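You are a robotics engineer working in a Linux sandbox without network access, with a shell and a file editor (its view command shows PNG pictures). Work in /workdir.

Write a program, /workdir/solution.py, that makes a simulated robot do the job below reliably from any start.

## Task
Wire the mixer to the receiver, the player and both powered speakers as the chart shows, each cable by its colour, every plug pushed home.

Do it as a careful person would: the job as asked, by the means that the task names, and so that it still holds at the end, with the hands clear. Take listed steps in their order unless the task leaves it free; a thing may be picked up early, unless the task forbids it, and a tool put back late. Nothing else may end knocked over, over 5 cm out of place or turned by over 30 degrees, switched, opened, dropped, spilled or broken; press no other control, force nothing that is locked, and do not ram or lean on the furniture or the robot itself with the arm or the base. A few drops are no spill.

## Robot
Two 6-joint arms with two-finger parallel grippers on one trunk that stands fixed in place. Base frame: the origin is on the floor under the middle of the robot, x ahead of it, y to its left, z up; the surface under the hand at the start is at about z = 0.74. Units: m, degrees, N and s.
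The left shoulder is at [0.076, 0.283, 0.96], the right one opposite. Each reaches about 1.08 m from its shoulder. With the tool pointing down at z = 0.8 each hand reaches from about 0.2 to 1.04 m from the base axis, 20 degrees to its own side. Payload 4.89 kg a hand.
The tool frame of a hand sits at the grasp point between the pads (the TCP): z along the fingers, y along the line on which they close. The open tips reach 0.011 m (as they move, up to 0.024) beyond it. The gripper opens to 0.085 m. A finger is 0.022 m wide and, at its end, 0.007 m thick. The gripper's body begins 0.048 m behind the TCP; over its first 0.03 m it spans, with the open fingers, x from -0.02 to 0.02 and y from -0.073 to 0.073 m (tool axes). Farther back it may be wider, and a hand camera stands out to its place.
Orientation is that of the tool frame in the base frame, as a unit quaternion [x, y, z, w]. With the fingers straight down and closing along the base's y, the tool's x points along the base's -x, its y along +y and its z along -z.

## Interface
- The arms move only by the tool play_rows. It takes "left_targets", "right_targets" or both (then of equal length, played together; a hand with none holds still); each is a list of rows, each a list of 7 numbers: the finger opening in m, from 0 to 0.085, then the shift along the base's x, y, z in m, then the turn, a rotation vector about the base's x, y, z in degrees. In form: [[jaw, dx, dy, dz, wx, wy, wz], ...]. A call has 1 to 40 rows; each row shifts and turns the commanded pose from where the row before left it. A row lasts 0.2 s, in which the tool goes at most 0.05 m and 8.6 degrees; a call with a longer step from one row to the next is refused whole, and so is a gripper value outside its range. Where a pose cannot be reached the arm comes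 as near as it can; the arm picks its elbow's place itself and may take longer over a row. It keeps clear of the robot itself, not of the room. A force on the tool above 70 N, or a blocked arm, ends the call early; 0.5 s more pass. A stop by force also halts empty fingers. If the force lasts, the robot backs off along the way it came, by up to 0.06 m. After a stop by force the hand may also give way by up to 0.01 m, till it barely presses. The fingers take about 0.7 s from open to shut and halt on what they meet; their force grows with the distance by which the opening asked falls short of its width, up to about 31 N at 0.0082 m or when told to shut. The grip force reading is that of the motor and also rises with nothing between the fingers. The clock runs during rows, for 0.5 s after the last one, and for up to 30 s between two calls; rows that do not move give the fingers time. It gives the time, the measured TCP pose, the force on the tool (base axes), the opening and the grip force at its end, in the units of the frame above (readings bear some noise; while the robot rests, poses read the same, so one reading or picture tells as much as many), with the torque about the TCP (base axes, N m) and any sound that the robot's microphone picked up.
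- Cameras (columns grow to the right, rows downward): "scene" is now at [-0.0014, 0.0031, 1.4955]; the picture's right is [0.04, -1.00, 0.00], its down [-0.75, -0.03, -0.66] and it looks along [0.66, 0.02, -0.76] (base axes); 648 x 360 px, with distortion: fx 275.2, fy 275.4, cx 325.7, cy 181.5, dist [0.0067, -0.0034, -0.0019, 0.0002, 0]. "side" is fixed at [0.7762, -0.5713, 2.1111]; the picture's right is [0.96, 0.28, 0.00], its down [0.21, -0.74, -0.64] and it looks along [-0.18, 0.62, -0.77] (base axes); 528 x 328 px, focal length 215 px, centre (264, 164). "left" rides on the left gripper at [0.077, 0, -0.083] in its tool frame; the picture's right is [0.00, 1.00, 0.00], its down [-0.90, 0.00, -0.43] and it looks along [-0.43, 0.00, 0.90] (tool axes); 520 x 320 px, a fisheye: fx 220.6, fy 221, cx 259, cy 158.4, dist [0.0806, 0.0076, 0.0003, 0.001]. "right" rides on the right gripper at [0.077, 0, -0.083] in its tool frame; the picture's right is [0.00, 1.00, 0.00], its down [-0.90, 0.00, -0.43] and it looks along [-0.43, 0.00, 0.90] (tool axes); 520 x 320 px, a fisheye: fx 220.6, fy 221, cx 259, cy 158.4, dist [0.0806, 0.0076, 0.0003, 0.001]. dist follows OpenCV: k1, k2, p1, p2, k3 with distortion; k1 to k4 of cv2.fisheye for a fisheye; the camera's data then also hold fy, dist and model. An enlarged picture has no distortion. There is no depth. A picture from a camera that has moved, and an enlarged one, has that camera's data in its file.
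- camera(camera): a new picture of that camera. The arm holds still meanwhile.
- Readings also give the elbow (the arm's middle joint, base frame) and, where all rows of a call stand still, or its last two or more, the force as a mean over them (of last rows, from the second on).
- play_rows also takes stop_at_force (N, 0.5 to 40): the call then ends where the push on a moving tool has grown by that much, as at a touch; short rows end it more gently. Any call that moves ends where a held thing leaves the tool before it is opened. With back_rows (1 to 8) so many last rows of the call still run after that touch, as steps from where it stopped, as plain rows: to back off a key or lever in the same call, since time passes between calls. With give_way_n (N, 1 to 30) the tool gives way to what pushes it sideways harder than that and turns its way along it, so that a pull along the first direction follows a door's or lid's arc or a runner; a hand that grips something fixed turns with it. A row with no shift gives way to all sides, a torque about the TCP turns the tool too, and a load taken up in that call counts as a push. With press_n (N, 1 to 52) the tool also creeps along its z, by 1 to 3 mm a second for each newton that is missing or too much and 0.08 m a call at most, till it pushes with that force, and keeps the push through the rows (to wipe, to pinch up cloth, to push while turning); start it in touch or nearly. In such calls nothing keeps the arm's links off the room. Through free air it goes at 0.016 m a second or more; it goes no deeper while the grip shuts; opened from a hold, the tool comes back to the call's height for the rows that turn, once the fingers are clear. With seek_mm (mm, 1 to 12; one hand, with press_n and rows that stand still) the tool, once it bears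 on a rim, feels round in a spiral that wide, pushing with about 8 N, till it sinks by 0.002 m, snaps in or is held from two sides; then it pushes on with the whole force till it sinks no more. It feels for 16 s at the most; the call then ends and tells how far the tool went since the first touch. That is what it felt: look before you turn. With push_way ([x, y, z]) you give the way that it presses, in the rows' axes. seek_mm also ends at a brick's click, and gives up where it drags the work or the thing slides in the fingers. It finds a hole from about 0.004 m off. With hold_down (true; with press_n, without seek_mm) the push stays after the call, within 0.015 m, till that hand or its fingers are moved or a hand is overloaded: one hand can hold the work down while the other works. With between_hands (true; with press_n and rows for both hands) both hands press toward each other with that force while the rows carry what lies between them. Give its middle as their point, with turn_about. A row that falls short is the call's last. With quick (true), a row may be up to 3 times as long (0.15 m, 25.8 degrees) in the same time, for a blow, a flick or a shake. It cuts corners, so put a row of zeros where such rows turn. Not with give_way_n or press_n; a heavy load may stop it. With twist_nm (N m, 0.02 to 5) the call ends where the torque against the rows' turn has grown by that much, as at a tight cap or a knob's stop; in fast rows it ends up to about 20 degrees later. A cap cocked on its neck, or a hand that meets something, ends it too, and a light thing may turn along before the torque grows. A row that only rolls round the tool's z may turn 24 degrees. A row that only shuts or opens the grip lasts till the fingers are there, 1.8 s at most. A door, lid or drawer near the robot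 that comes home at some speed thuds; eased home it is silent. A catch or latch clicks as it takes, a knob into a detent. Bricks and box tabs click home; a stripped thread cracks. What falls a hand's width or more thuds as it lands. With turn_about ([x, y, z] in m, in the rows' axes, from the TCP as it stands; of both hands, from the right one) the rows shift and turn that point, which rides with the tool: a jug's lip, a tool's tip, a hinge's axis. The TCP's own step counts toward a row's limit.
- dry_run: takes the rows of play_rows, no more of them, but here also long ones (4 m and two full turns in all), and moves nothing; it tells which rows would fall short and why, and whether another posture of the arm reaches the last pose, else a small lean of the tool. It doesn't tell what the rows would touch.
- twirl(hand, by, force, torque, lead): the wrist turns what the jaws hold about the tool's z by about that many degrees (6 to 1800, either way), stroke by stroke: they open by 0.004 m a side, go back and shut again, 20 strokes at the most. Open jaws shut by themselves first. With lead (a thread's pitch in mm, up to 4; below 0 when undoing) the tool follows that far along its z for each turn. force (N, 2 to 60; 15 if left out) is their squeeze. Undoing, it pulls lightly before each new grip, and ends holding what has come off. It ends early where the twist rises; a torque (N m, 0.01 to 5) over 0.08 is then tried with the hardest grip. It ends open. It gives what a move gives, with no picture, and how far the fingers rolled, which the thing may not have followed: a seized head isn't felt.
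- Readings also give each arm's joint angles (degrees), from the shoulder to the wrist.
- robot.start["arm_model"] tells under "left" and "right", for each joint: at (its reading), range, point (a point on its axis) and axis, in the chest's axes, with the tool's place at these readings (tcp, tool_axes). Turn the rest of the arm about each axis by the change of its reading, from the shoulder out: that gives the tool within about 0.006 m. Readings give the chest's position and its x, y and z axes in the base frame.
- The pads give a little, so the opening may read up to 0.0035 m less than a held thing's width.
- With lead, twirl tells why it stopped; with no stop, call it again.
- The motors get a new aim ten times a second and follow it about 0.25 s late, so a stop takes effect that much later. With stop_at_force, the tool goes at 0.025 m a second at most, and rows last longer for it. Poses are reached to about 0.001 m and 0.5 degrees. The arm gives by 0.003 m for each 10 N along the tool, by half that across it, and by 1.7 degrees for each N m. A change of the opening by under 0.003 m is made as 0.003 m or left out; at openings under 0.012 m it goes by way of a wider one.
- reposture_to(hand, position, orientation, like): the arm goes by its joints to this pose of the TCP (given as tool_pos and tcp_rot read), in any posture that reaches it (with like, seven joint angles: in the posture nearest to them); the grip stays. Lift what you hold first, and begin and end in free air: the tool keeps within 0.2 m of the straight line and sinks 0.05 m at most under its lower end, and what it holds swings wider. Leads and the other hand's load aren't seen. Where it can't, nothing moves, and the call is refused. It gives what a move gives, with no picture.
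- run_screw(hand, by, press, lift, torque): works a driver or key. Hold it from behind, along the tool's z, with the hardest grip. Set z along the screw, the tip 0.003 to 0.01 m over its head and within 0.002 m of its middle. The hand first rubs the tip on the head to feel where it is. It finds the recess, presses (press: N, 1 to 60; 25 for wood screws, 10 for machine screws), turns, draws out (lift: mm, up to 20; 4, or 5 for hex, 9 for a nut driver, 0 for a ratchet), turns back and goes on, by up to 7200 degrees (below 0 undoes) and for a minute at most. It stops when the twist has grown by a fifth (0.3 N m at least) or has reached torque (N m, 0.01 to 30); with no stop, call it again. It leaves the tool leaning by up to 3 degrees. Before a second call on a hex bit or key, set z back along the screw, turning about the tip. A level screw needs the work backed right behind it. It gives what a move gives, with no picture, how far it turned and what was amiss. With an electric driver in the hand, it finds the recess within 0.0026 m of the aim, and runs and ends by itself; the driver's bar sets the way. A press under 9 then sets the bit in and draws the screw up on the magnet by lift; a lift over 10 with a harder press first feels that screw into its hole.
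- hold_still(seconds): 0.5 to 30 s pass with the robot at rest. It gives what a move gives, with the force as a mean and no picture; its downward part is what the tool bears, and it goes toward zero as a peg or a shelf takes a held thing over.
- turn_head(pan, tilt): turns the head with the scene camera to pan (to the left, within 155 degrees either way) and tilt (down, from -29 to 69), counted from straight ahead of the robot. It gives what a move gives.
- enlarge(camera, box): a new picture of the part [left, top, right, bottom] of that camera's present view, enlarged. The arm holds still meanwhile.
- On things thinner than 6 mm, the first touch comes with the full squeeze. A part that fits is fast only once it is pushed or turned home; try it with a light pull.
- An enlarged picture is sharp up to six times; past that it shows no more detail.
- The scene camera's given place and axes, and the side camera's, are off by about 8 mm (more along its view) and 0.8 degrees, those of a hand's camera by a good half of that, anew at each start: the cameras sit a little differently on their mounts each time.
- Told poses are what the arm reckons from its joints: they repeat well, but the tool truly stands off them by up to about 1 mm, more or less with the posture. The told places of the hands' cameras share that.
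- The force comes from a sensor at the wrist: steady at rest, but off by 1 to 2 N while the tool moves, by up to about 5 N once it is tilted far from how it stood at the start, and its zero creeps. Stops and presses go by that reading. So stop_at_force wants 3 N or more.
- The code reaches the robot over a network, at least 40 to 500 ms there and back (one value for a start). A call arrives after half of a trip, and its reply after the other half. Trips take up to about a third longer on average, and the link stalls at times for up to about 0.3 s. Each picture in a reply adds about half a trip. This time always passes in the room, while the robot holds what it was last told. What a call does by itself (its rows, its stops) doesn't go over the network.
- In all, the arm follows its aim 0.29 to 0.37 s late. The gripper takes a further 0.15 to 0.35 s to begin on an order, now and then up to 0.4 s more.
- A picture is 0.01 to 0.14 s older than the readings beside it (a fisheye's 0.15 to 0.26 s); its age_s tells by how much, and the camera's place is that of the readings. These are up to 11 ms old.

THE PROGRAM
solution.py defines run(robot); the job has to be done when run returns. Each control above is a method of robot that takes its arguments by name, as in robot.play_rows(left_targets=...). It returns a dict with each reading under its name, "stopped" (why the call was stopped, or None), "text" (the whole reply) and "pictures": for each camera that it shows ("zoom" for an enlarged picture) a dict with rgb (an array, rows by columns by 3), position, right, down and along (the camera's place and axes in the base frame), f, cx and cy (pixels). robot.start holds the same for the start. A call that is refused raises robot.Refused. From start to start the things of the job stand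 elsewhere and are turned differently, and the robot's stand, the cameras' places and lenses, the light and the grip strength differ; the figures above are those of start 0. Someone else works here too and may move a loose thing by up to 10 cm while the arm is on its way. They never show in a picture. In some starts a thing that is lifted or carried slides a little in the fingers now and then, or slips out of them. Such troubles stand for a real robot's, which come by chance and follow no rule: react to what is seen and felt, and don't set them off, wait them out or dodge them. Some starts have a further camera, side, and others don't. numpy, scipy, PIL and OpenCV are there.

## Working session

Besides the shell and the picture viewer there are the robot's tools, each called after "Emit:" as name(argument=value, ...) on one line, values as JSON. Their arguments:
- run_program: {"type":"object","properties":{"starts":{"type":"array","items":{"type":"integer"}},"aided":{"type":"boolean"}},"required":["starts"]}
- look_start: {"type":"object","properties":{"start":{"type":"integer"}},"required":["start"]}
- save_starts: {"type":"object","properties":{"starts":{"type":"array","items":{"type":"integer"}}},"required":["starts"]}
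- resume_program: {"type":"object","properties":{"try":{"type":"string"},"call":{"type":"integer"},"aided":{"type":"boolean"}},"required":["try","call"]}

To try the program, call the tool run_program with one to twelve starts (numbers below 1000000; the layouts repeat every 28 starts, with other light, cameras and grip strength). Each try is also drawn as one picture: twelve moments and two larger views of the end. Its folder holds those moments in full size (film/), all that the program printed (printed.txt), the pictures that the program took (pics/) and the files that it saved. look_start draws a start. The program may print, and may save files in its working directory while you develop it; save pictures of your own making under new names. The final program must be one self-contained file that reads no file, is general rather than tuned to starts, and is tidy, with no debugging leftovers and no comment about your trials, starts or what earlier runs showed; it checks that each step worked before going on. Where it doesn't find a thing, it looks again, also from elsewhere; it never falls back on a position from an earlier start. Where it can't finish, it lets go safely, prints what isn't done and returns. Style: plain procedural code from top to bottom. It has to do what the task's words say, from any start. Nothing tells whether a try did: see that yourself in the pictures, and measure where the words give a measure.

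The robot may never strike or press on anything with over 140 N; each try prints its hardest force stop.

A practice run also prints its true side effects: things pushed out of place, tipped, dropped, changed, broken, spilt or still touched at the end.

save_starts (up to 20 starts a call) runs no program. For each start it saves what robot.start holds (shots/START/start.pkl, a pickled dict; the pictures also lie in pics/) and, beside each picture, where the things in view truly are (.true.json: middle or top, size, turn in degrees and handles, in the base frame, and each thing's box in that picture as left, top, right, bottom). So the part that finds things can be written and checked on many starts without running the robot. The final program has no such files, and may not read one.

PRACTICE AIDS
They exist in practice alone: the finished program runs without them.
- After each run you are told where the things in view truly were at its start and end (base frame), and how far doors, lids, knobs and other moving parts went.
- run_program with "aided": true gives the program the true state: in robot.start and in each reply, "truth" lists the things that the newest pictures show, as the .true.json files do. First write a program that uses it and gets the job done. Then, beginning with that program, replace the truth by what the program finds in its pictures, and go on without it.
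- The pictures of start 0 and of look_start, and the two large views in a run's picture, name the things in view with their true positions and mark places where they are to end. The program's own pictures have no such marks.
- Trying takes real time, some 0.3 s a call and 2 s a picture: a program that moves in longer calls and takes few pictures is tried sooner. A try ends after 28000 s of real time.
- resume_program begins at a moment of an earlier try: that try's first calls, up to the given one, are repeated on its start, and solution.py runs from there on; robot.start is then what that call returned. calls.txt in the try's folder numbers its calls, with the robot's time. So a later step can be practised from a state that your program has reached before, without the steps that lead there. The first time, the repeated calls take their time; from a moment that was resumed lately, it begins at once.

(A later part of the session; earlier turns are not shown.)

```bash
cd /workdir; for s in 0 1 2 3 4 5 6 7 9 10; do echo "== $s"; grep -E "TRIAL|PROF|GUARD" runs/011_start$s/trace.txt | sed -E 's/^\[[0-9]+ [0-9]+s\] //; s/ +/ /g; s/TRIAL //'; done
```

```text
== 0
seek OUT A (0, 0, 0) OK [2.6 0.5 3.2] [ 1.5 0.4 -1.1] [ 0.7 -7.1 0.5] 6.5
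seek OUT A (1, 0, 0) FAIL [ 0.1 -1.2 -8.6] [-0.5 0.3 -0.8] [-0.4 -3.6 -0.2] 6.0
seek OUT A (-1, 0, 0) OK [0.9 0.4 1.2] [ 2.3 -0.2 -1.8] [ 0.1 -2.7 1. ] 6.0
seek OUT A (0, 1, 0) OK [1.9 1.1 3. ] [ 0.5 -0.7 -0.7] [ 0.7 -5.9 0.7] 5.9
seek OUT A (0, 0, 6) OK [-1.5 0.3 -0.7] [ 1.9 0.3 -1.5] [ 0. -3.7 0.4] 5.3
seek OUT A (0, 0, -6) OK [5. 0.4 3.7] [ 0.7 -0.9 -1.1] [-0.2 -5.1 0.2] 6.4
seek OUT A (2, 0, 0) FAIL [ 2. 0. -2.] [-0.4 -0. -1.2] [ 0.1 -3.9 0. ] 12.5
seek OUT A (-2, 0, 0) OK [1.1 1.5 1. ] [ 0.6 -0.5 -2.4] [ 0.6 -2.6 0.7] 12.1
seek OUT A (0, 2, 0) FAIL [ 3.5 -0.1 -3. ] [-0.2 -0.2 -1.5] [ 0.7 -4.4 -0.7] 10.5
GUARD 5.699999999999989 2.6999999999999886 None
== 1
press OUT A (0, 0, 0) FAIL [ -0.1 0.5 -14.4] [ 3.4 -2.2 -19.1] [-0. -0.8 -0. ] 3.2
press OUT A (1, 0, 0) OK [0.7 0.2 0.3] [ 3.7 -0.9 -19.1] [-0.2 -0.8 0. ] 3.1
press OUT A (-1, 0, 0) FAIL [ -1.3 -0.6 -15.8] [ 1.5 -0.6 -19.3] [ 0.1 -0.7 -0.2] 3.1
press OUT A (0, 1, 0) FAIL [ 0.1 0.9 -14.3] [ 3.7 -3. -19.6] [-0.3 -0.7 -0.2] 3.2
press OUT A (0, 0, 6) FAIL [-3.7 0.5 -5.4] [ 3.4 -2.4 -18.8] [ 0.2 -0.7 -0.3] 3.1
press OUT A (0, 0, -6) FAIL [ 4.4 0.4 -3.3] [ 0.9 -0.4 -15.7] [ 0.3 -0.6 -0. ] 3.1
press OUT A (2, 0, 0) FAIL [ 0.9 0.8 -14.5] [ -0.1 -1.4 -17.5] [ 0.1 -0.8 -0.2] 3.1
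press OUT A (-2, 0, 0) FAIL [ -2.1 0.3 -14.8] [ 0.9 -0.9 -20.4] [ 0.1 -0.7 -0.4] 3.2
press OUT A (0, 2, 0) FAIL [ 0.1 2. -15. ] [ 2.7 -1.2 -19.7] [ 0. -0.8 0.2] 3.1
press OUT A (1.5, 0, 5) FAIL [ -3.4 0.6 -14.7] [ -1.3 2.3 -18.7] [ 0.4 -1.1 -0.1] 3.1
press OUT A (-1.5, 0, -5) FAIL [ 2.1 0.2 -13. ] [ 3. -0. -18.4] [ 0.4 -0.6 -0.3] 3.1
press OUT A (3, 0, 0) FAIL [ 2.3 1.1 -15. ] [ 1.1 -1.1 -21.4] [-0. -0.7 0.1] 3.2
press OUT A (-3, 0, 0) FAIL [ -3.3 0.3 -14.5] [ 3. -1.7 -19.5] [-0.2 -0.9 -0.2] 3.1
GUARD 4.900000000000034 2.599999999999966 None
== 2
== 3
give OUT A (0, 0, 0) FAIL [ 3.1 -0.7 -11.6] [ 2.4 -0.3 0.9] [ 0. -0.2 0. ] 1.8
give OUT A (1, 0, 0) OK [ 0.6 -0.1 -0.2] [-0.8 1. 2. ] [-0.2 -0.2 -0. ] 2.9
give OUT A (-1, 0, 0) FAIL [ -0.8 -0.5 -14.2] [ 0.6 -0.8 -1.4] [ 0.1 -0.8 0.1] 1.9
give OUT A (0, 1, 0) FAIL [ 0.2 0.4 -15. ] [ 0.3 -0.5 -0.6] [ 0. -0.7 0. ] 1.8
give OUT A (0, 0, 6) FAIL [ -4.9 -1. -16.6] [-0.1 0.7 -0.3] [-0.1 -0.9 -0.1] 1.7
give OUT A (0, 0, -6) FAIL [3.9 0.3 0.4] [-3.5 1.1 0.4] [-0.2 -0.4 0.4] 2.6
give OUT A (2, 0, 0) FAIL [ -0.6 -0.5 -13.9] [-0.6 1. -0.4] [-0.1 -0.7 -0.3] 1.8
give OUT A (-2, 0, 0) FAIL [ -1.5 0.3 -14.5] [ 0.4 0.3 -2.6] [ 0.1 -0.9 0. ] 1.8
give OUT A (0, 2, 0) FAIL [ -0.5 2.3 -14.6] [-0.2 -0.5 -1.5] [-0.1 -0.8 0.1] 1.8
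give OUT A (1.5, 0, 5) FAIL [ -4.8 -0.1 -14.4] [ 0.2 1.6 -0.6] [ 0.3 -0.8 -0.2] 1.9
give OUT A (-1.5, 0, -5) FAIL [ 2.3 -0. -12.6] [ 0.3 -1.5 -3.5] [-0.1 -0.7 -0. ] 1.8
give OUT A (3, 0, 0) FAIL [ 2.3 -0.4 -14.5] [ 0.2 -0.2 -1.4] [ 0.2 -0.7 0.2] 1.7
give OUT A (-3, 0, 0) FAIL [ -2.7 -0.1 -14.7] [ 0.2 0.4 -1.9] [-0.1 -0.7 0.1] 1.9
GUARD 5.0 2.6999999999999886 None
== 4
seek MIC 1 (0, 0, 0) OK [ 3. -0.1 2.6] [ 0.2 -0.4 -1.3] [-0.8 -6. -0. ] 5.4
seek MIC 1 (1, 0, 0) OK [4.1 1.8 3.6] [ 1. -0.7 -1. ] [ 2. -8.8 3.3] 14.5
seek MIC 1 (-1, 0, 0) OK [2.7 0.4 2. ] [-1.4 -0.1 -1.1] [ 0.2 -3.5 1.7] 11.3
seek MIC 1 (0, 1, 0) OK [1.2 0.1 1.1] [-1.1 -0.1 -0.8] [-0. -3.6 0.2] 6.4
seek MIC 1 (0, 0, 6) OK [-2.1 0.7 -0.5] [1.6 0.9 0.1] [ 0. -3. 0.3] 4.7
seek MIC 1 (0, 0, -6) FAIL [ 5.5 -0.1 1. ] [ 0.5 0.3 -0.7] [-0.4 -7.9 0.2] 6.0
seek MIC 1 (2, 0, 0) OK [ 2.1 -1.6 2.4] [-0.2 0.7 -1.7] [-2.4 -6.8 -0.8] 9.9
seek MIC 1 (-2, 0, 0) OK [ 1.3 -0.8 0.3] [ 0.2 -0.4 -1.4] [-1.5 -2.9 -0.6] 6.6
seek MIC 1 (0, 2, 0) OK [ 1.3 -1. 0.9] [-0.8 1.7 -1.9] [-1.4 -3. -0.8] 9.7
seek MIC 1 (1.5, 0, 5) OK [-1.7 0.4 -0.5] [ 0.8 -0.1 -0.9] [-0.8 -2.7 -0.1] 8.3
seek MIC 1 (-1.5, 0, -5) OK [ 2.7 -0.7 3.2] [ 1.2 -0.6 -0.7] [-0.6 -3.9 -1.7] 9.5
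seek MIC 1 (3, 0, 0) OK [ 1.1 -0. 1.2] [ 0.7 0.2 -2.5] [-1.1 -2.4 -0.3] 8.5
seek MIC 1 (-3, 0, 0) OK [4. 2.3 3.5] [ 0.8 0.1 -1.7] [ 2.2 -8.4 2.4] 14.5
GUARD 5.0 2.6999999999999886 None
== 5
press MIC 1 (0, 0, 0) OK [0.2 0.1 0.4] [ -0.5 0.7 -12.2] [ 0.2 -0.9 -0. ] 3.1
press MIC 1 (1, 0, 0) FAIL [ 1. 0.2 -17.2] [ -1.9 -0.6 -18.3] [-0. -1. -0.2] 3.1
press MIC 1 (-1, 0, 0) FAIL [ -0.5 0.2 -12.8] [ -0.3 0.9 -17.4] [ 0.1 -0.9 -0.1] 3.1
press MIC 1 (0, 1, 0) OK [ 1. 0.4 -1. ] [ 2.1 -0. -12. ] [ 0.1 -0.7 0.1] 3.1
press MIC 1 (0, 0, 6) OK [-3.4 -0.1 -1.2] [ 0.5 -0.2 -12.3] [-0. -0.6 0.1] 3.2
press MIC 1 (0, 0, -6) FAIL [ 5.2 0.2 -2.3] [ -0.1 0.8 -17.3] [-0.1 -1.3 -0.1] 3.1
press MIC 1 (2, 0, 0) FAIL [ 2.4 0.5 -13.6] [ -3.5 1.7 -18.3] [ 0.3 -1.3 0. ] 3.1
press MIC 1 (-2, 0, 0) FAIL [ -0.7 0. -14.3] [ 2.7 0.7 -19.2] [ 0.1 -1.3 0.2] 3.1
press MIC 1 (0, 2, 0) FAIL [ -0.5 2.1 -15.2] [ 0.1 0.1 -16.8] [-0. -1.1 -0.2] 3.1
press MIC 1 (1.5, 0, 5) FAIL [ -2. -0.8 -15.5] [ -0.8 0.6 -17.4] [-0.3 -1.1 -0.4] 3.2
press MIC 1 (-1.5, 0, -5) FAIL [ 3.6 -0.2 -12.5] [ 3.6 -0.3 -18. ] [-0.2 -1.1 -0.1] 3.2
press MIC 1 (3, 0, 0) FAIL [ 3.4 -0.8 -14.6] [ -0.6 0.6 -18.4] [-0.1 -1. -0.2] 3.1
press MIC 1 (-3, 0, 0) FAIL [ -2.5 0. -13.8] [ 2.1 0.6 -19.8] [ 0.1 -1.1 -0.1] 3.1
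GUARD 4.899999999999977 2.6000000000000227 None
== 6
PROF [ -0.1 0.1 -14.3] [-0.3 -0.2 0. ]
PROF [ 0.1 0.2 -13.4] [-0.4 -0.3 -0.3]
PROF [ -0.3 0.1 -11.3] [-0.6 -0.7 -0.8]
PROF [ -0.2 0.1 -10.1] [-2.5 -0.5 -3. ]
PROF [-0.1 -0.1 -9.3] [-2.9 -0.3 -5. ]
PROF [ 0.1 0.1 -6.7] [-3. -0.3 -4.9]
PROF [ 0.1 0.2 -6.1] [-2.9 0.2 -7.7]
PROF [ 0.1 0.1 -5. ] [ -0.4 0.5 -10.1]
PROF [ 0.1 -0.1 -4.9] [ 0.6 0.9 -13. ]
PROF [ 0.2 0. -4. ] [ 0.7 1.1 -15.7]
PROF [ 0.3 0. -0.3] [ 0.2 0.8 -12.2]
plain MIC 1 (0, 0, 0) OK [ 0.4 0. -3.6] [ 1.1 -0.2 6.7] [ 0.1 -0.9 -0.1] 2.6
plain MIC 1 (1, 0, 0) FAIL [ 0.4 0.2 -11.6] [-0.9 0.3 -1.1] [ 0.3 -0.8 -0.1] 2.3
plain MIC 1 (-1, 0, 0) OK [-0.8 -0.1 -0.8] [ 1.2 2.3 -11.7] [ 0. -0.7 -0.3] 2.9
plain MIC 1 (0, 1, 0) FAIL [ 1.1 0.5 -5.3] [0.7 0.3 5.1] [ 0.3 -1. 0. ] 2.5
plain MIC 1 (0, 0, 6) FAIL [-3.8 -0.1 -5.1] [-0.6 0. 0.3] [-0.3 -1. 0.1] 3.0
plain MIC 1 (0, 0, -6) FAIL [ 4.8 -0.3 -13. ] [-0.3 -1.1 -1.9] [ 0.3 -0.6 0.1] 2.2
plain MIC 1 (2, 0, 0) FAIL [ 1.7 -0.5 -14.4] [-0.7 0.2 -1.7] [ 0.3 -0.9 -0.1] 2.2
plain MIC 1 (-2, 0, 0) FAIL [ -1. -0.3 -14.9] [ 1.5 0.3 -0.9] [ 0.4 -0.6 -0. ] 2.2
plain MIC 1 (0, 2, 0) FAIL [ 0.9 1.5 -14.8] [ 0.5 -0.6 -2.2] [ 0.2 -0.6 0.1] 2.1
plain MIC 1 (1.5, 0, 5) FAIL [ -3.1 -0.3 -15.6] [-2.3 0. -1.8] [ 0.1 -0.9 -0.1] 2.2
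plain MIC 1 (-1.5, 0, -5) FAIL [ 2.5 0.1 -12.5] [ 2.3 -0.5 -1.7] [ 0.2 -0.7 0.1] 2.0
plain MIC 1 (3, 0, 0) FAIL [ 2.9 -0.3 -14.8] [-0.1 0.5 -1.5] [ 0.1 -0.6 -0.2] 2.1
plain MIC 1 (-3, 0, 0) FAIL [ -2.7 -0.2 -14.3] [-0.4 -0.2 -0.3] [ 0.2 -0.5 -0. ] 2.2
GUARD 5.0 2.6000000000000227 None
== 7
give MIC 1 (0, 0, 0) FAIL [ 0.2 -0.1 -2.1] [-0.5 0.6 -2.9] [-0.3 -0.4 0.3] 2.7
give MIC 1 (1, 0, 0) FAIL [ 0.8 -0.1 -1.7] [-0.3 0.1 -0.8] [-0.1 0. 0.2] 2.8
give MIC 1 (-1, 0, 0) FAIL [ 1.2 0.1 -13.7] [ 4.2 -0.1 -0.1] [-0.2 -0.9 0. ] 1.8
give MIC 1 (0, 1, 0) FAIL [ 0.9 -0.1 -14.2] [ 0.4 -0.3 -1.9] [-0.1 -1.3 0.1] 1.7
give MIC 1 (0, 0, 6) FAIL [-3.9 -0. -5.2] [-0.4 -0. -0.8] [-0. -0.8 0.2] 2.4
give MIC 1 (0, 0, -6) FAIL [ 4.8 -0.7 -11. ] [ 0.3 -0.1 0.4] [-0.4 -1. 0. ] 1.9
give MIC 1 (2, 0, 0) FAIL [ 2. 0.3 -14.9] [-0.2 0.8 -1.3] [-0.4 -1.3 -0.2] 1.8
give MIC 1 (-2, 0, 0) FAIL [ -1.2 -0.6 -14.7] [ 0.5 -0.1 -1.5] [-0.5 -1.1 0.1] 1.7
give MIC 1 (0, 2, 0) FAIL [ 0.4 0.8 -14.5] [ 0.4 -0.1 -1.7] [-0.4 -1.1 0.2] 1.8
give MIC 1 (1.5, 0, 5) FAIL [ -1.9 -0.5 -15.4] [-1.7 -1.1 -2.2] [-0.5 -0.7 -0.2] 1.8
give MIC 1 (-1.5, 0, -5) FAIL [ 3.4 -0.3 -11.8] [ 0.7 -0.5 -1.7] [-0.2 -1.3 0.1] 1.8
give MIC 1 (3, 0, 0) FAIL [ 2.8 -0.8 -14.6] [-0.5 0.2 -1. ] [-0.2 -1. 0.1] 1.9
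give MIC 1 (-3, 0, 0) FAIL [ -1.9 -0.1 -14.4] [-0.1 0.5 -1.2] [-0.1 -1.2 0.3] 1.7
GUARD 4.900000000000034 2.5 None
== 9
press LINE 3 (0, 0, 0) FAIL [ 0.4 -0.4 -2.1] [-0.4 -0. -9.2] [-0.2 -0.6 0.3] 3.2
press LINE 3 (1, 0, 0) FAIL [ 0.6 0.2 -1.8] [-0.5 1.3 -9.3] [ 0.1 -0.7 -0.1] 3.1
press LINE 3 (-1, 0, 0) FAIL [-0.6 -0.1 -4.1] [ 1.8 1.5 -11.4] [-0.4 -0.8 -0.1] 3.2
press LINE 3 (0, 1, 0) OK [ 0.1 0.4 -1.1] [-0. 0.1 -8.7] [ 0.2 -0.7 -0.1] 3.2
press LINE 3 (0, 0, 6) FAIL [ -4.7 0.1 -20.4] [ 1.4 -0.6 -18.8] [-0. -1.4 -0.3] 3.1
GUARD 4.899999999999977 2.6000000000000227 None
== 10
PROF [ -0.6 0.2 -29.6] [ 0.1 -0.3 -0.3]
PROF [ -0.3 -0.1 -27.6] [ 0.6 0. -1. ]
PROF [ -0.1 0.2 -25. ] [ 0.3 -1.3 -0.9]
PROF [ 0.3 0.4 -23.2] [-0.3 -1.3 -0.2]
PROF [ -0.1 0.1 -21.4] [-0.1 -0.5 -0. ]
PROF [ 0.2 0.2 -19.8] [-0.5 -1.6 -2.5]
PROF [ 0.5 0.1 -18.8] [ 0. -2.1 -4.9]
PROF [ 0.1 0.1 -16.1] [ 0.5 -1.7 -2.8]
PROF [ 0.2 -0.1 -13.5] [-0.4 -1.2 -3.6]
PROF [ 0.2 -0. -12.5] [ 1. -1.4 -4.8]
PROF [ 0.5 0.1 -11.6] [ 0.5 -1.7 -7.8]
PROF [ 0.4 -0. -10.7] [ 1.9 -1.5 -11.1]
PROF [ 0.5 -0.1 -9.9] [ 2.4 -1.7 -15.1]
PROF [ 0.2 0.1 -5.5] [ 1.6 -2.2 -9.6]
PROF [ 0.1 -0.1 -3.9] [ 0.1 -1.3 -9.6]
PROF [ 0.5 -0.1 -2.1] [ 1. -1.8 -9.5]
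PROF [ 0.4 -0. 0.2] [ 2.1 -1.6 -10. ]
plain LINE OUT (0, 0, 0) OK [ 0. -0. 1.] [ 0.8 -2.2 -15.6] [ 0. -0.5 0.1] 3.6
plain LINE OUT (1, 0, 0) OK [0.5 0.2 0.7] [ -0.4 -1.3 -12.4] [-0.1 -1.1 0.1] 3.6
plain LINE OUT (-1, 0, 0) FAIL [-0.3 -0.2 -7.4] [0.5 3.4 5.5] [ 0. 0.2 -0.3] 3.0
plain LINE OUT (0, 1, 0) OK [-0.4 0.5 0.3] [ 1.2 -3.1 -16.8] [ 0.1 -0.6 0.1] 3.5
plain LINE OUT (0, 0, 6) FAIL [ -5.1 0.5 -23.2] [ 0.3 -0.3 1.7] [-0.1 -0.7 -0.1] 2.3
plain LINE OUT (0, 0, -6) FAIL [ 5.5 0.3 -19.3] [ 1.3 0. -1.7] [ 0.1 -0.3 0.1] 2.2
plain LINE OUT (2, 0, 0) OK [0.2 0.3 0.5] [ -1.7 -0.9 -10.4] [-0.4 -0.7 0.2] 3.5
plain LINE OUT (-2, 0, 0) FAIL [-1.1 0.3 -7.6] [0.5 1.4 5.3] [-0.1 -0.4 0.1] 2.9
plain LINE OUT (0, 2, 0) FAIL [ -0.4 1. -10. ] [-0.2 -0.8 2.9] [ 0.4 -0.4 0.4] 2.9
plain LINE OUT (1.5, 0, 5) FAIL [ -2.7 0.1 -15.8] [ 1.9 -0.7 -1.1] [ 0.1 -0.3 -0.1] 2.5
plain LINE OUT (-1.5, 0, -5) FAIL [ 1. -0.2 -7.3] [-1.8 0.3 6.3] [ 0.1 -0.2 0.2] 2.9
plain LINE OUT (3, 0, 0) FAIL [ 0.7 -0.3 -10.9] [-3.9 -1. 0.1] [ 0.1 -0.5 -0. ] 2.9
plain LINE OUT (-3, 0, 0) FAIL [ -1.4 -0. -10.1] [2. 1.3 2.7] [ 0.1 -0.2 0.1] 2.8
GUARD 4.899999999999977 2.5 None
```

```bash
cd /workdir && ls && wc -l src/*.py && cat build.sh && cat src/a_base.py
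```

```text
build.sh
dev.py
dl.py
draw.py
ed.py
lib0.py
logs.py
mont.py
pics
rec.py
runs
shots
solution.py
src
start0
sv.py
t1.py
t10.py
t11.py
t12.py
t13.py
t14.py
t15.py
t16.py
t17.py
t18.py
t2.py
t3.py
t4.py
t5.py
t6.py
t7.py
t8.py
t9.py
t_ik.py
t_rig.py
tr.py
v
w8.py
x_collect.py
x_push.py
x_survey.py
  173 src/a_base.py
  180 src/b_rig.py
   71 src/c_room.py
  277 src/d_plugs.py
  259 src/e_move.py
  157 src/f_plan.py
  328 src/g_work.py
 1445 total
cd /workdir && cat src/*.py rec.py > solution.py && python3 -c "import ast;ast.parse(open('solution.py').read())"
"""Wires the mixer to the receiver, the player and both speakers."""
import itertools
import re

import cv2
import numpy as np
from scipy import ndimage
from scipy.optimize import least_squares
from scipy.spatial import cKDTree
from scipy.spatial.transform import Rotation

HANDS = ("left", "right")
SIDE = {"left": 1.0, "right": -1.0}
OTHER = {"left": "right", "right": "left"}
AHEAD, LEFT, UP = np.eye(3)
TABLE_Z = 0.74


# ---------------------------------------------------------------- geometry

def unit(v):
    v = np.asarray(v, float)
    return v / np.maximum(np.linalg.norm(v, axis=-1, keepdims=True), 1e-12)


def across(v, axis):
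    """The direction of what is left of v at right angles to axis."""
    v = np.asarray(v, float)
    return unit(v - np.sum(v * axis, -1, keepdims=True) * axis)


def turn(axis, degrees):
    return Rotation.from_rotvec(unit(axis) * np.radians(degrees)).as_matrix()


def angle_between(a, b):
    return np.degrees(np.arccos(np.clip(np.sum(unit(a) * unit(b), -1), -1, 1)))


def make_pose(place, axes=np.eye(3)):
    pose = np.eye(4)
    pose[:3, :3] = axes
    pose[:3, 3] = place
    return pose


def shifted(pose, by):
    pose = np.array(pose)
    pose[..., :3, 3] += by
    return pose


def carry(pose, points):
    """Points of a pose's own frame in the outer frame; takes a stack of poses too."""
    points = np.asarray(points, float)
    if pose.ndim == 2 or points.ndim == 1:
        return points @ np.swapaxes(pose[..., :3, :3], -1, -2) + pose[..., :3, 3]
    return points @ np.swapaxes(pose[:, :3, :3], 1, 2) + pose[:, None, :3, 3]


def step_between(a, b):
    """Shift (m) and rotation vector (degrees) that lead from pose a to pose b."""
    rotation = Rotation.from_matrix(b[:3, :3] @ a[:3, :3].T)
    return b[:3, 3] - a[:3, 3], np.degrees(rotation.as_rotvec())


def nudged(pose, change):
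    """The pose shifted by change[:3] and turned about its origin by change[3:] (radians)."""
    return make_pose(pose[:3, 3] + change[:3], Rotation.from_rotvec(change[3:]).as_matrix() @ pose[:3, :3])


def side_axes(axis):
    """Two directions at right angles to axis, the first as near to up as can be."""
    first = across(np.where(np.abs(axis[..., 2:]) > 0.98, -AHEAD, UP), axis)
    return first, np.cross(axis, first)


# ---------------------------------------------------------------- the arms

JOINTS = [0, 1, 3, 4, 5, 6]
CAMERA_MOUNT = make_pose([0.077, 0, -0.083], turn(LEFT, -25.4) @ turn(UP, 90))


def read_arm(start, hand):
    """Link lengths and joint ranges from the arm model."""
    model = start["arm_model"][hand]
    point, axis = np.array(model["point"]), np.array(model["axis"])
    tool_z = np.array(model["tool_axes"])[2]
    return {"base": point[0] + start["chest position"],
            "upper": np.linalg.norm(point[3] - point[0]),
            "fore": np.linalg.norm(point[4] - point[3]),
            "shoulder_offset": (point[1] - point[0]) @ axis[1],
            "offset": (point[5] - point[0]) @ axis[1],
            "wrist": abs((point[6] - point[5]) @ axis[5]),
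            "tool": (model["tcp"] - point[5]) @ tool_z,
            "sense": -SIDE[hand],
            "range": np.array(model["range"])[JOINTS]}


def solve_arm(arm, poses):
    """Joint angles, degrees left to the nearest joint limit and link balls for a stack of tool poses."""
    x, z = poses[:, :3, 0], poses[:, :3, 2]
    head = poses[:, :3, 3] - arm["tool"] * z
    out = head - arm["base"]
    radius = np.maximum(np.hypot(out[:, 0], out[:, 1]), 0.15)
    heading = np.arctan2(out[:, 1], out[:, 0]) - np.arcsin(arm["offset"] / radius)
    u = np.stack([np.cos(heading), np.sin(heading), 0 * heading], 1)
    n = np.cross(UP, u)
    swing = np.arcsin(np.clip(-arm["sense"] * np.sum(z * n, 1), -1, 1))
    pitch = np.arctan2(-np.sum(z * u, 1), -z[:, 2])
    link = np.cos(pitch)[:, None] * u - np.sin(pitch)[:, None] * UP
    middle = head - arm["wrist"] * link
    wrist = middle - arm["offset"] * n
    far, high = np.sum((wrist - arm["base"]) * u, 1), wrist[:, 2] - arm["base"][2]
    a, b = arm["upper"], arm["fore"]
    bend = np.arccos(np.clip((far ** 2 + high ** 2 - a * a - b * b) / (2 * a * b), -1, 1))
    lift = np.arctan2(far, high) - np.arctan2(b * np.sin(bend), a + b * np.cos(bend))
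    roll = np.arctan2(arm["sense"] * np.sum(np.cross(-link, x) * z, 1), np.sum(-link * x, 1))
    angles = np.degrees(np.stack([arm["sense"] * heading, lift, bend, lift + bend - pitch,
                                  swing + np.pi / 2, roll], 1))
    low = np.maximum(arm["range"][:, 0], [-180, -180, 16, -180, 14, -180])
    spare = np.minimum(angles - low, arm["range"][:, 1] - angles).min(1)
    elbow = arm["base"] + a * (np.sin(lift)[:, None] * u + np.cos(lift)[:, None] * UP)
    beside = arm["shoulder_offset"] * n
    balls = []
    for start, end, count, size in ((head, middle - 0.02 * link, 4, 0.044),
                                    (middle, wrist - 0.2 * arm["offset"] * n, 5, 0.044),
                                    (wrist, elbow, 8, 0.05),
                                    (elbow, elbow + 1.1 * beside, 3, 0.07),
                                    (elbow + beside, arm["base"] + beside, 6, 0.065)):
        for share in np.linspace(0, 1, count)[1:]:
            balls.append(np.c_[start + share * (end - start), np.full(len(poses), size)])
    return angles, spare, np.stack(balls, 1)


def tool_axes(arm, angles):
    """The tool's orientation at these joint angles."""
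    heading, lift, bend, wrist, swing, roll = angles
    return (turn(UP, arm["sense"] * heading) @ turn(LEFT, lift + bend - wrist)
            @ turn(AHEAD, arm["sense"] * (90 - swing)) @ turn(LEFT, 180) @ turn(UP, arm["sense"] * roll))


def tip_reach(jaw):
    """How far the finger tips stand beyond the TCP at this opening."""
    return np.sqrt(0.057 ** 2 - (jaw / 2 - 0.00625) ** 2) - 0.033


def finger_balls(jaw):
    """Balls (x, y, z, radius) of the tool frame that fill the two fingers."""
    tip, half = tip_reach(jaw), jaw / 2
    quarter = [(0.0105, half + 0.0005, tip - 0.0005, 0.0005), (0.0105, half + 0.0065, tip - 0.0005, 0.0005),
               (0.004, half + 0.0035, tip - 0.0035, 0.0035)]
    quarter += [(0.0045, half + 0.0068, tip - back, 0.0068) for back in (0.012, 0.022, 0.032)]
    return np.concatenate([np.array(quarter) * [sx, sy, 1, 1] for sx in (1, -1) for sy in (1, -1)])


def hand_balls(jaw):
    """Balls of the tool frame that fill the finger links, the gripper's body and its camera."""
    tip, half = tip_reach(jaw), jaw / 2
    quarter = [(0.007, half + 0.008, tip - 0.045, 0.01), (0.006, half + 0.024, tip - 0.049, 0.009),
               (0.007, half / 2 + 0.04, tip - 0.07, 0.01), (0.007, 0.058, tip - 0.091, 0.01),
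               (0.009, half / 2 + 0.011, tip - 0.067, 0.012), (0.0, 0.024, -0.08, 0.022)]
    halves = [(0.08, 0.006, -0.093, 0.01), (0.088, 0.006, -0.103, 0.01), (0.078, 0.004, -0.107, 0.014),
              (0.054, 0.0, -0.115, 0.01), (-0.045, 0.01, -0.094, 0.012), (-0.043, 0.008, -0.112, 0.015)]
    balls = [np.array(quarter) * [sx, sy, 1, 1] for sx in (1, -1) for sy in (1, -1)]
    balls += [np.array(halves) * [1, sy, 1, 1] for sy in (1, -1)]
    balls.append([(0, 0, z, 0.042) for z in (-0.125, -0.16, -0.195, -0.23, -0.26)])
    return np.unique(np.concatenate(balls), axis=0)


def place_balls(poses, balls):
    sizes = np.broadcast_to(balls[:, 3:], (len(poses), len(balls), 1))
    return np.concatenate([carry(poses, balls[:, :3]), sizes], -1)
```

```bash
cd /workdir && cat src/b_rig.py src/c_room.py
```

```text
# ---------------------------------------------------------------- the equipment

# What the chart shows: for each cable its output socket and its input socket.
WIRING = {"purple": ("LINE OUT", "LINE 3"), "green": ("OUT B", "MIC 2"), "yellow": ("OUT A", "MIC 1"),
          "orange": ("OUT R", "right INPUT"), "white": ("OUT L", "left INPUT")}

MIXER_HEIGHT = 0.049

# Round marks as inner radius, outer radius and radius of the dark ground about the bright ring.
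RINGS = {"xlr": (0.0088, 0.0112, 0.0135), "jack": (0.0037, 0.007, 0.01), "hole": (0.0037, 0.007, 0.0065),
         "knob": (0.0, 0.0055, 0.008), "dial": (0.0, 0.0095, 0.013)}

# Each device: where to look for it from the mixer, the way its panel faces, its marks and its boxes.
SPEAKER_BOXES = [((0.001, -0.125, -0.105), (0.2, 0.065, 0.3)), ((-0.024, -0.016, 0.068), (0.0, 0.016, 0.1)),
                 ((-0.012, -0.072, 0.068), (0.0, -0.048, 0.1))]
DEVICES = {
    "mixer": {"near": (0, 0, 0), "faces": UP,
              "marks": {"MIC 1": ("xlr", (0, 0.1, 0)), "MIC 2": ("xlr", (0, 0.06, 0)),
                        "LINE 3": ("jack", (0, 0.02, -0.0023)), "LINE 4": ("jack", (0, -0.02, -0.0023)),
                        "OUT L": ("xlr", (0, -0.06, 0)), "OUT R": ("xlr", (0, -0.1, 0)),
                        **{f"knob {k}": ("knob", (-0.05, 0.1 - 0.04 * k, 0.01)) for k in range(6)}},
              "boxes": [((-0.123, -0.122, -0.05), (0.041, 0.122, -0.003)),
                        ((-0.013, -0.113, -0.01), (0.013, 0.113, -0.001))]},
    "receiver": {"near": (0.145, -0.003, 0.01), "faces": -AHEAD,
                 "marks": {"OUT A": ("xlr", (0, 0.05, 0)), "OUT B": ("xlr", (0, 0, 0))},
                 "boxes": [((0.001, -0.121, -0.06), (0.14, 0.079, 0.035)), ((0.105, -0.121, 0), (0.14, 0.079, 0.2))]},
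    "player": {"near": (0.147, -0.083, 0.063), "faces": -AHEAD,
               "marks": {"LINE OUT": ("hole", (0, 0, 0)), "PHONES": ("hole", (0, 0.042, 0))},
               "boxes": [((0.001, -0.028, -0.02), (0.1, 0.138, 0.026))]},
    "left speaker": {"near": (0.2, 0.325, 0.056), "faces": -AHEAD, "boxes": SPEAKER_BOXES,
                     "marks": {"left INPUT": ("xlr", (0, 0, 0)), "left LINK": ("xlr", (0, -0.06, 0))}},
    "right speaker": {"near": (0.2, -0.325, 0.056), "faces": -AHEAD, "boxes": SPEAKER_BOXES,
                      "marks": {"right INPUT": ("xlr", (0, 0, 0)), "right LINK": ("xlr", (0, -0.06, 0))}},
}
MIXER_CONTROLS = np.array([(x, 0.1 - 0.04 * k, 0.003) for x in (-0.05, -0.1, -0.109) for k in range(6)])
HOME_OF = {mark: name for name, device in DEVICES.items() for mark in device["marks"]}


def device_pose(world, name):
    """Where the device was seen, or else where to look for it."""
    if name in world["devices"]:
        return world["devices"][name]
    return world["devices"]["mixer"] @ make_pose(DEVICES[name]["near"])


def table_height(world):
    return world["devices"]["mixer"][2, 3] - MIXER_HEIGHT


def socket_of(world, name):
    """The middle of a socket's mouth and the way into it."""
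    device, pose = DEVICES[HOME_OF[name]], device_pose(world, HOME_OF[name])
    return carry(pose, device["marks"][name][1]), -pose[:3, :3] @ device["faces"]


# ---------------------------------------------------------------- pictures

def read_view(picture, hand, tool):
    """A hand camera's picture with its lens data and the tool pose that it was taken from."""
    return {"rgb": np.asarray(picture["rgb"], np.float32), "hand": hand, "tool": tool,
            "focal": np.array([picture["f"], picture.get("fy", picture["f"])]),
            "centre": np.array([picture["cx"], picture["cy"]]) - 0.5,
            "fisheye": picture["dist"] if picture.get("model") == "fisheye" else None}


def camera_pose(world, view):
    return view["tool"] @ world["mount"][view["hand"]]


def to_pixels(view, local):
    """Pixel places of points given in the camera's frame."""
    if view["fisheye"] is None:
        scale = 1 / np.maximum(local[..., 2], 1e-6)
    else:
        radius = np.hypot(local[..., 0], local[..., 1]) + 1e-9
        angle = np.arctan2(radius, local[..., 2])
        scale = angle * np.polyval([*view["fisheye"][::-1], 1], angle ** 2) / radius
    return view["centre"] + view["focal"] * local[..., :2] * scale[..., None]


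def project(world, view, points):
    return to_pixels(view, carry(np.linalg.inv(camera_pose(world, view)), points))


def sample(image, pixels):
    """The image's values at a two-dimensional array of pixel places; zero outside it."""
    return cv2.remap(image, np.clip(pixels, -9, 9999).astype(np.float32), None, cv2.INTER_LINEAR)


def plane_grid(middle, first, second, half, pitch):
    """A square of points; the rows run along first, the columns along second."""
    steps = np.arange(-round(half / pitch), round(half / pitch) + 1) * pitch
    return middle + steps[:, None, None] * first + steps[None, :, None] * second


def ring_template(kind, pitch):
    inner, outer, ground = RINGS[kind]
    radius = np.linalg.norm(plane_grid(0, AHEAD, LEFT, ground, pitch), axis=-1)
    bright = np.clip((outer - radius) / pitch / 2 + 0.5, 0, 1)
    if inner:
        bright *= np.clip((radius - inner) / pitch / 2 + 0.5, 0, 1)
    return bright.astype(np.float32), ((radius <= ground) & (radius >= inner - 0.003)).astype(np.float32)


def peak_of(score):
    """Row and column of the highest value, to a fraction of a cell."""
    row, column = np.unravel_index(np.argmax(score), score.shape)
    rows, columns = np.indices(score.shape)
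    weight = np.maximum(score - 0.85 * score.max(), 0) * (np.hypot(rows - row, columns - column) < 4) + 1e-12
    return np.array([np.average(rows, weights=weight), np.average(columns, weights=weight)])


def find_marks(world, view, name, reach):
    """Sightings (device, mark, view, ray) of a device's marks within reach of where they are expected."""
    device, pose, pitch = DEVICES[name], device_pose(world, name), 0.0005
    first, second = side_axes(pose[:3, :3] @ device["faces"])
    bright = np.sqrt(view["rgb"].max(-1))
    scores = {}
    for mark, (kind, place) in device["marks"].items():
        template, mask = ring_template(kind, pitch)
        half = (round(reach / pitch) + len(template) // 2) * pitch
        patch = sample(bright, project(world, view, plane_grid(carry(pose, place), first, second, half, pitch)))
        score = cv2.matchTemplate(patch, template, cv2.TM_CCOEFF_NORMED, mask=mask)
        scores[mark] = np.where(np.abs(score) <= 1, score, 0).astype(np.float32)
    spread = 2 * round(reach / pitch / 5) + 5
    together = sum(cv2.dilate(score, np.ones((spread, spread))) + 0.1 * score for score in scores.values())
    row, column = np.unravel_index(np.argmax(together), together.shape)
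    rows, columns = np.indices(together.shape)
    sightings = []
    for mark, score in scores.items():
        score = score * (np.hypot(rows - row, columns - column) < spread)
        if score.max() > (0.62 if device["marks"][mark][0] == "xlr" else 0.8):
            a, b = (peak_of(score) - len(score) // 2) * pitch
            point = carry(pose, device["marks"][mark][1]) + a * first + b * second
            sightings.append((name, mark, view, unit(carry(np.linalg.inv(camera_pose(world, view)), point))))
    return sightings if len(sightings) >= max(2, len(scores) // 2) else []


def adjust(world, sightings):
    """Fits the cameras' mounts and the devices' places to all sightings; returns the usual miss in m."""
    names = sorted({sighting[0] for sighting in sightings})
    poses = [device_pose(world, name) for name in names]
    device = [names.index(name) for name, _, _, _ in sightings]
    camera = [HANDS.index(view["hand"]) for _, _, view, _ in sightings]
    places = np.array([[*DEVICES[name]["marks"][mark][1], 1] for name, mark, _, _ in sightings])
    tools = np.array([view["tool"] for _, _, view, _ in sightings])
    rays = np.array([ray for _, _, _, ray in sightings])
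    doubt = np.array([0.005, 0.005, 0.008, 0.008, 0.008, 0.008] * 2 + [0.05, 0.05, 0.05, 0.02] * len(names))

    def unpack(x):
        x = x * doubt
        mounts = [CAMERA_MOUNT @ nudged(np.eye(4), change) for change in x[:12].reshape(2, 6)]
        devices = [nudged(pose, np.r_[c[:3], 0, 0, c[3]]) for pose, c in zip(poses, x[12:].reshape(-1, 4))]
        return np.array(mounts), np.array(devices)

    def misses(x):
        mounts, devices = unpack(x)
        local = np.linalg.inv(tools @ mounts[camera]) @ devices[device] @ places[:, :, None]
        return np.cross(local[:, :3, 0], rays)

    best = least_squares(lambda x: np.r_[misses(x).ravel() / 0.0005, x], np.zeros(len(doubt)), loss="soft_l1").x
    mounts, devices = unpack(best)
    world["mount"] = dict(zip(HANDS, mounts))
    world["devices"].update(zip(names, devices))
    return np.median(np.linalg.norm(misses(best), axis=1))


def balance_colours(world, sightings):
    """Sets each camera's colour gains so that the mixer's white knobs and jack rings come out grey."""
    for hand in HANDS:
        whites = []
        for name, mark, view, _ in sightings:
            if view["hand"] == hand and mark in ("knob 4", "knob 5", "LINE 3", "LINE 4"):
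                grid = plane_grid(socket_of(world, mark)[0], AHEAD, LEFT, 0.005, 0.0005)
                pixels = sample(view["rgb"], project(world, view, grid)).reshape(-1, 3)
                pixels = pixels[pixels.sum(1) >= np.median(pixels.sum(1))]
                whites.append(pixels[pixels.max(1) <= max(245, pixels.max(1).min())].mean(0))
        world["gains"][hand] = 1 / np.median([white / white.mean() for white in whites], 0)


# ---------------------------------------------------------------- free space

def solid_boxes(world):
    """Lower and upper corners, in the mixer's frame, of the table, the chart and the devices."""
    back = np.linalg.inv(world["devices"]["mixer"])
    boxes = [((-0.2, -0.9, -0.8), (0.6, 0.9, -MIXER_HEIGHT)), ((0.34, -0.3, -0.1), (0.6, 0.3, 0.42))]
    for name, device in DEVICES.items():
        place = (back @ device_pose(world, name))[:3, 3]
        boxes += [place + box for box in np.array(device["boxes"])]
    return np.array(boxes, np.float32)


def gap_to_solids(world, balls):
    """The distance from each ball (x, y, z, radius) to the nearest solid; below zero inside one."""
    points = carry(np.linalg.inv(world["devices"]["mixer"]), balls[..., :3]).astype(np.float32)
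    x, y, z = np.moveaxis(points, -1, 0).copy()
    gap = np.full(x.shape, 9, np.float32)
    for low, high in solid_boxes(world):
        a, b, c = (np.maximum(low[k] - v, v - high[k]) for k, v in enumerate((x, y, z)))
        outside = np.sqrt(np.maximum(a, 0) ** 2 + np.maximum(b, 0) ** 2 + np.maximum(c, 0) ** 2)
        gap = np.minimum(gap, outside + np.minimum(np.maximum(np.maximum(a, b), c), 0))
    return gap - balls[..., 3]


def gap_to_balls(balls, others):
    """The distance from each ball to the nearest of the others."""
    if not len(others):
        return np.full(balls.shape[:-1], 9.0)
    distance, nearest = cKDTree(others[:, :3]).query(balls[..., :3], distance_upper_bound=0.2)
    return np.minimum(distance, 9) - np.r_[others[:, 3], 0][nearest] - balls[..., 3]


def as_balls(points, radius):
    return np.concatenate([points, np.broadcast_to(radius, points.shape[:-1])[..., None]], -1)


def fixed_balls(world):
    """Balls that fill the mixer's knobs and faders and the plugs that are home."""
    controls = as_balls(carry(world["devices"]["mixer"], MIXER_CONTROLS), 0.009)
    return np.concatenate([controls, plug_balls(world["seated"].values())])


def arm_balls(world, hand, poses, jaw):
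    """Balls that fill an arm and its hand at each of a stack of tool poses."""
    own = np.concatenate([finger_balls(jaw), hand_balls(jaw)])
    return np.concatenate([place_balls(poses, own), solve_arm(world["arms"][hand], poses)[2]], 1)


def line_is_free(world, eyes, points, balls):
    """Whether no solid and none of the balls stands between the eyes and the points."""
    back = np.linalg.inv(world["devices"]["mixer"])
    start = carry(back, eyes)
    way = carry(back, points) - start + 1e-9
    free = np.ones(way.shape[:-1], bool)
    for low, high in solid_boxes(world):
        a, b = (low + 0.002 - start) / way, (high - 0.002 - start) / way
        free &= np.maximum(np.minimum(a, b).max(-1), 0) > np.minimum(np.maximum(a, b).min(-1), 1)
    for middle, radius in zip(carry(back, balls[:, :3]), balls[:, 3]):
        share = np.clip(np.sum((middle - start) * way, -1) / np.sum(way * way, -1), 0, 1)
        free &= np.linalg.norm(start + share[..., None] * way - middle, axis=-1) > radius
    return free


def in_sight(world, view, points):
    """Whether the points lie in the picture, hidden neither by a device nor by an arm."""
    eye, pixels = camera_pose(world, view)[:3, 3], project(world, view, points)
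    inside = np.all((pixels > 1) & (pixels < np.array(view["rgb"].shape[1::-1]) - 2), -1)
    balls = view["arms"][np.linalg.norm(view["arms"][:, :3] - eye, axis=1) > 0.045]
    return inside & line_is_free(world, eye, points, balls)
```

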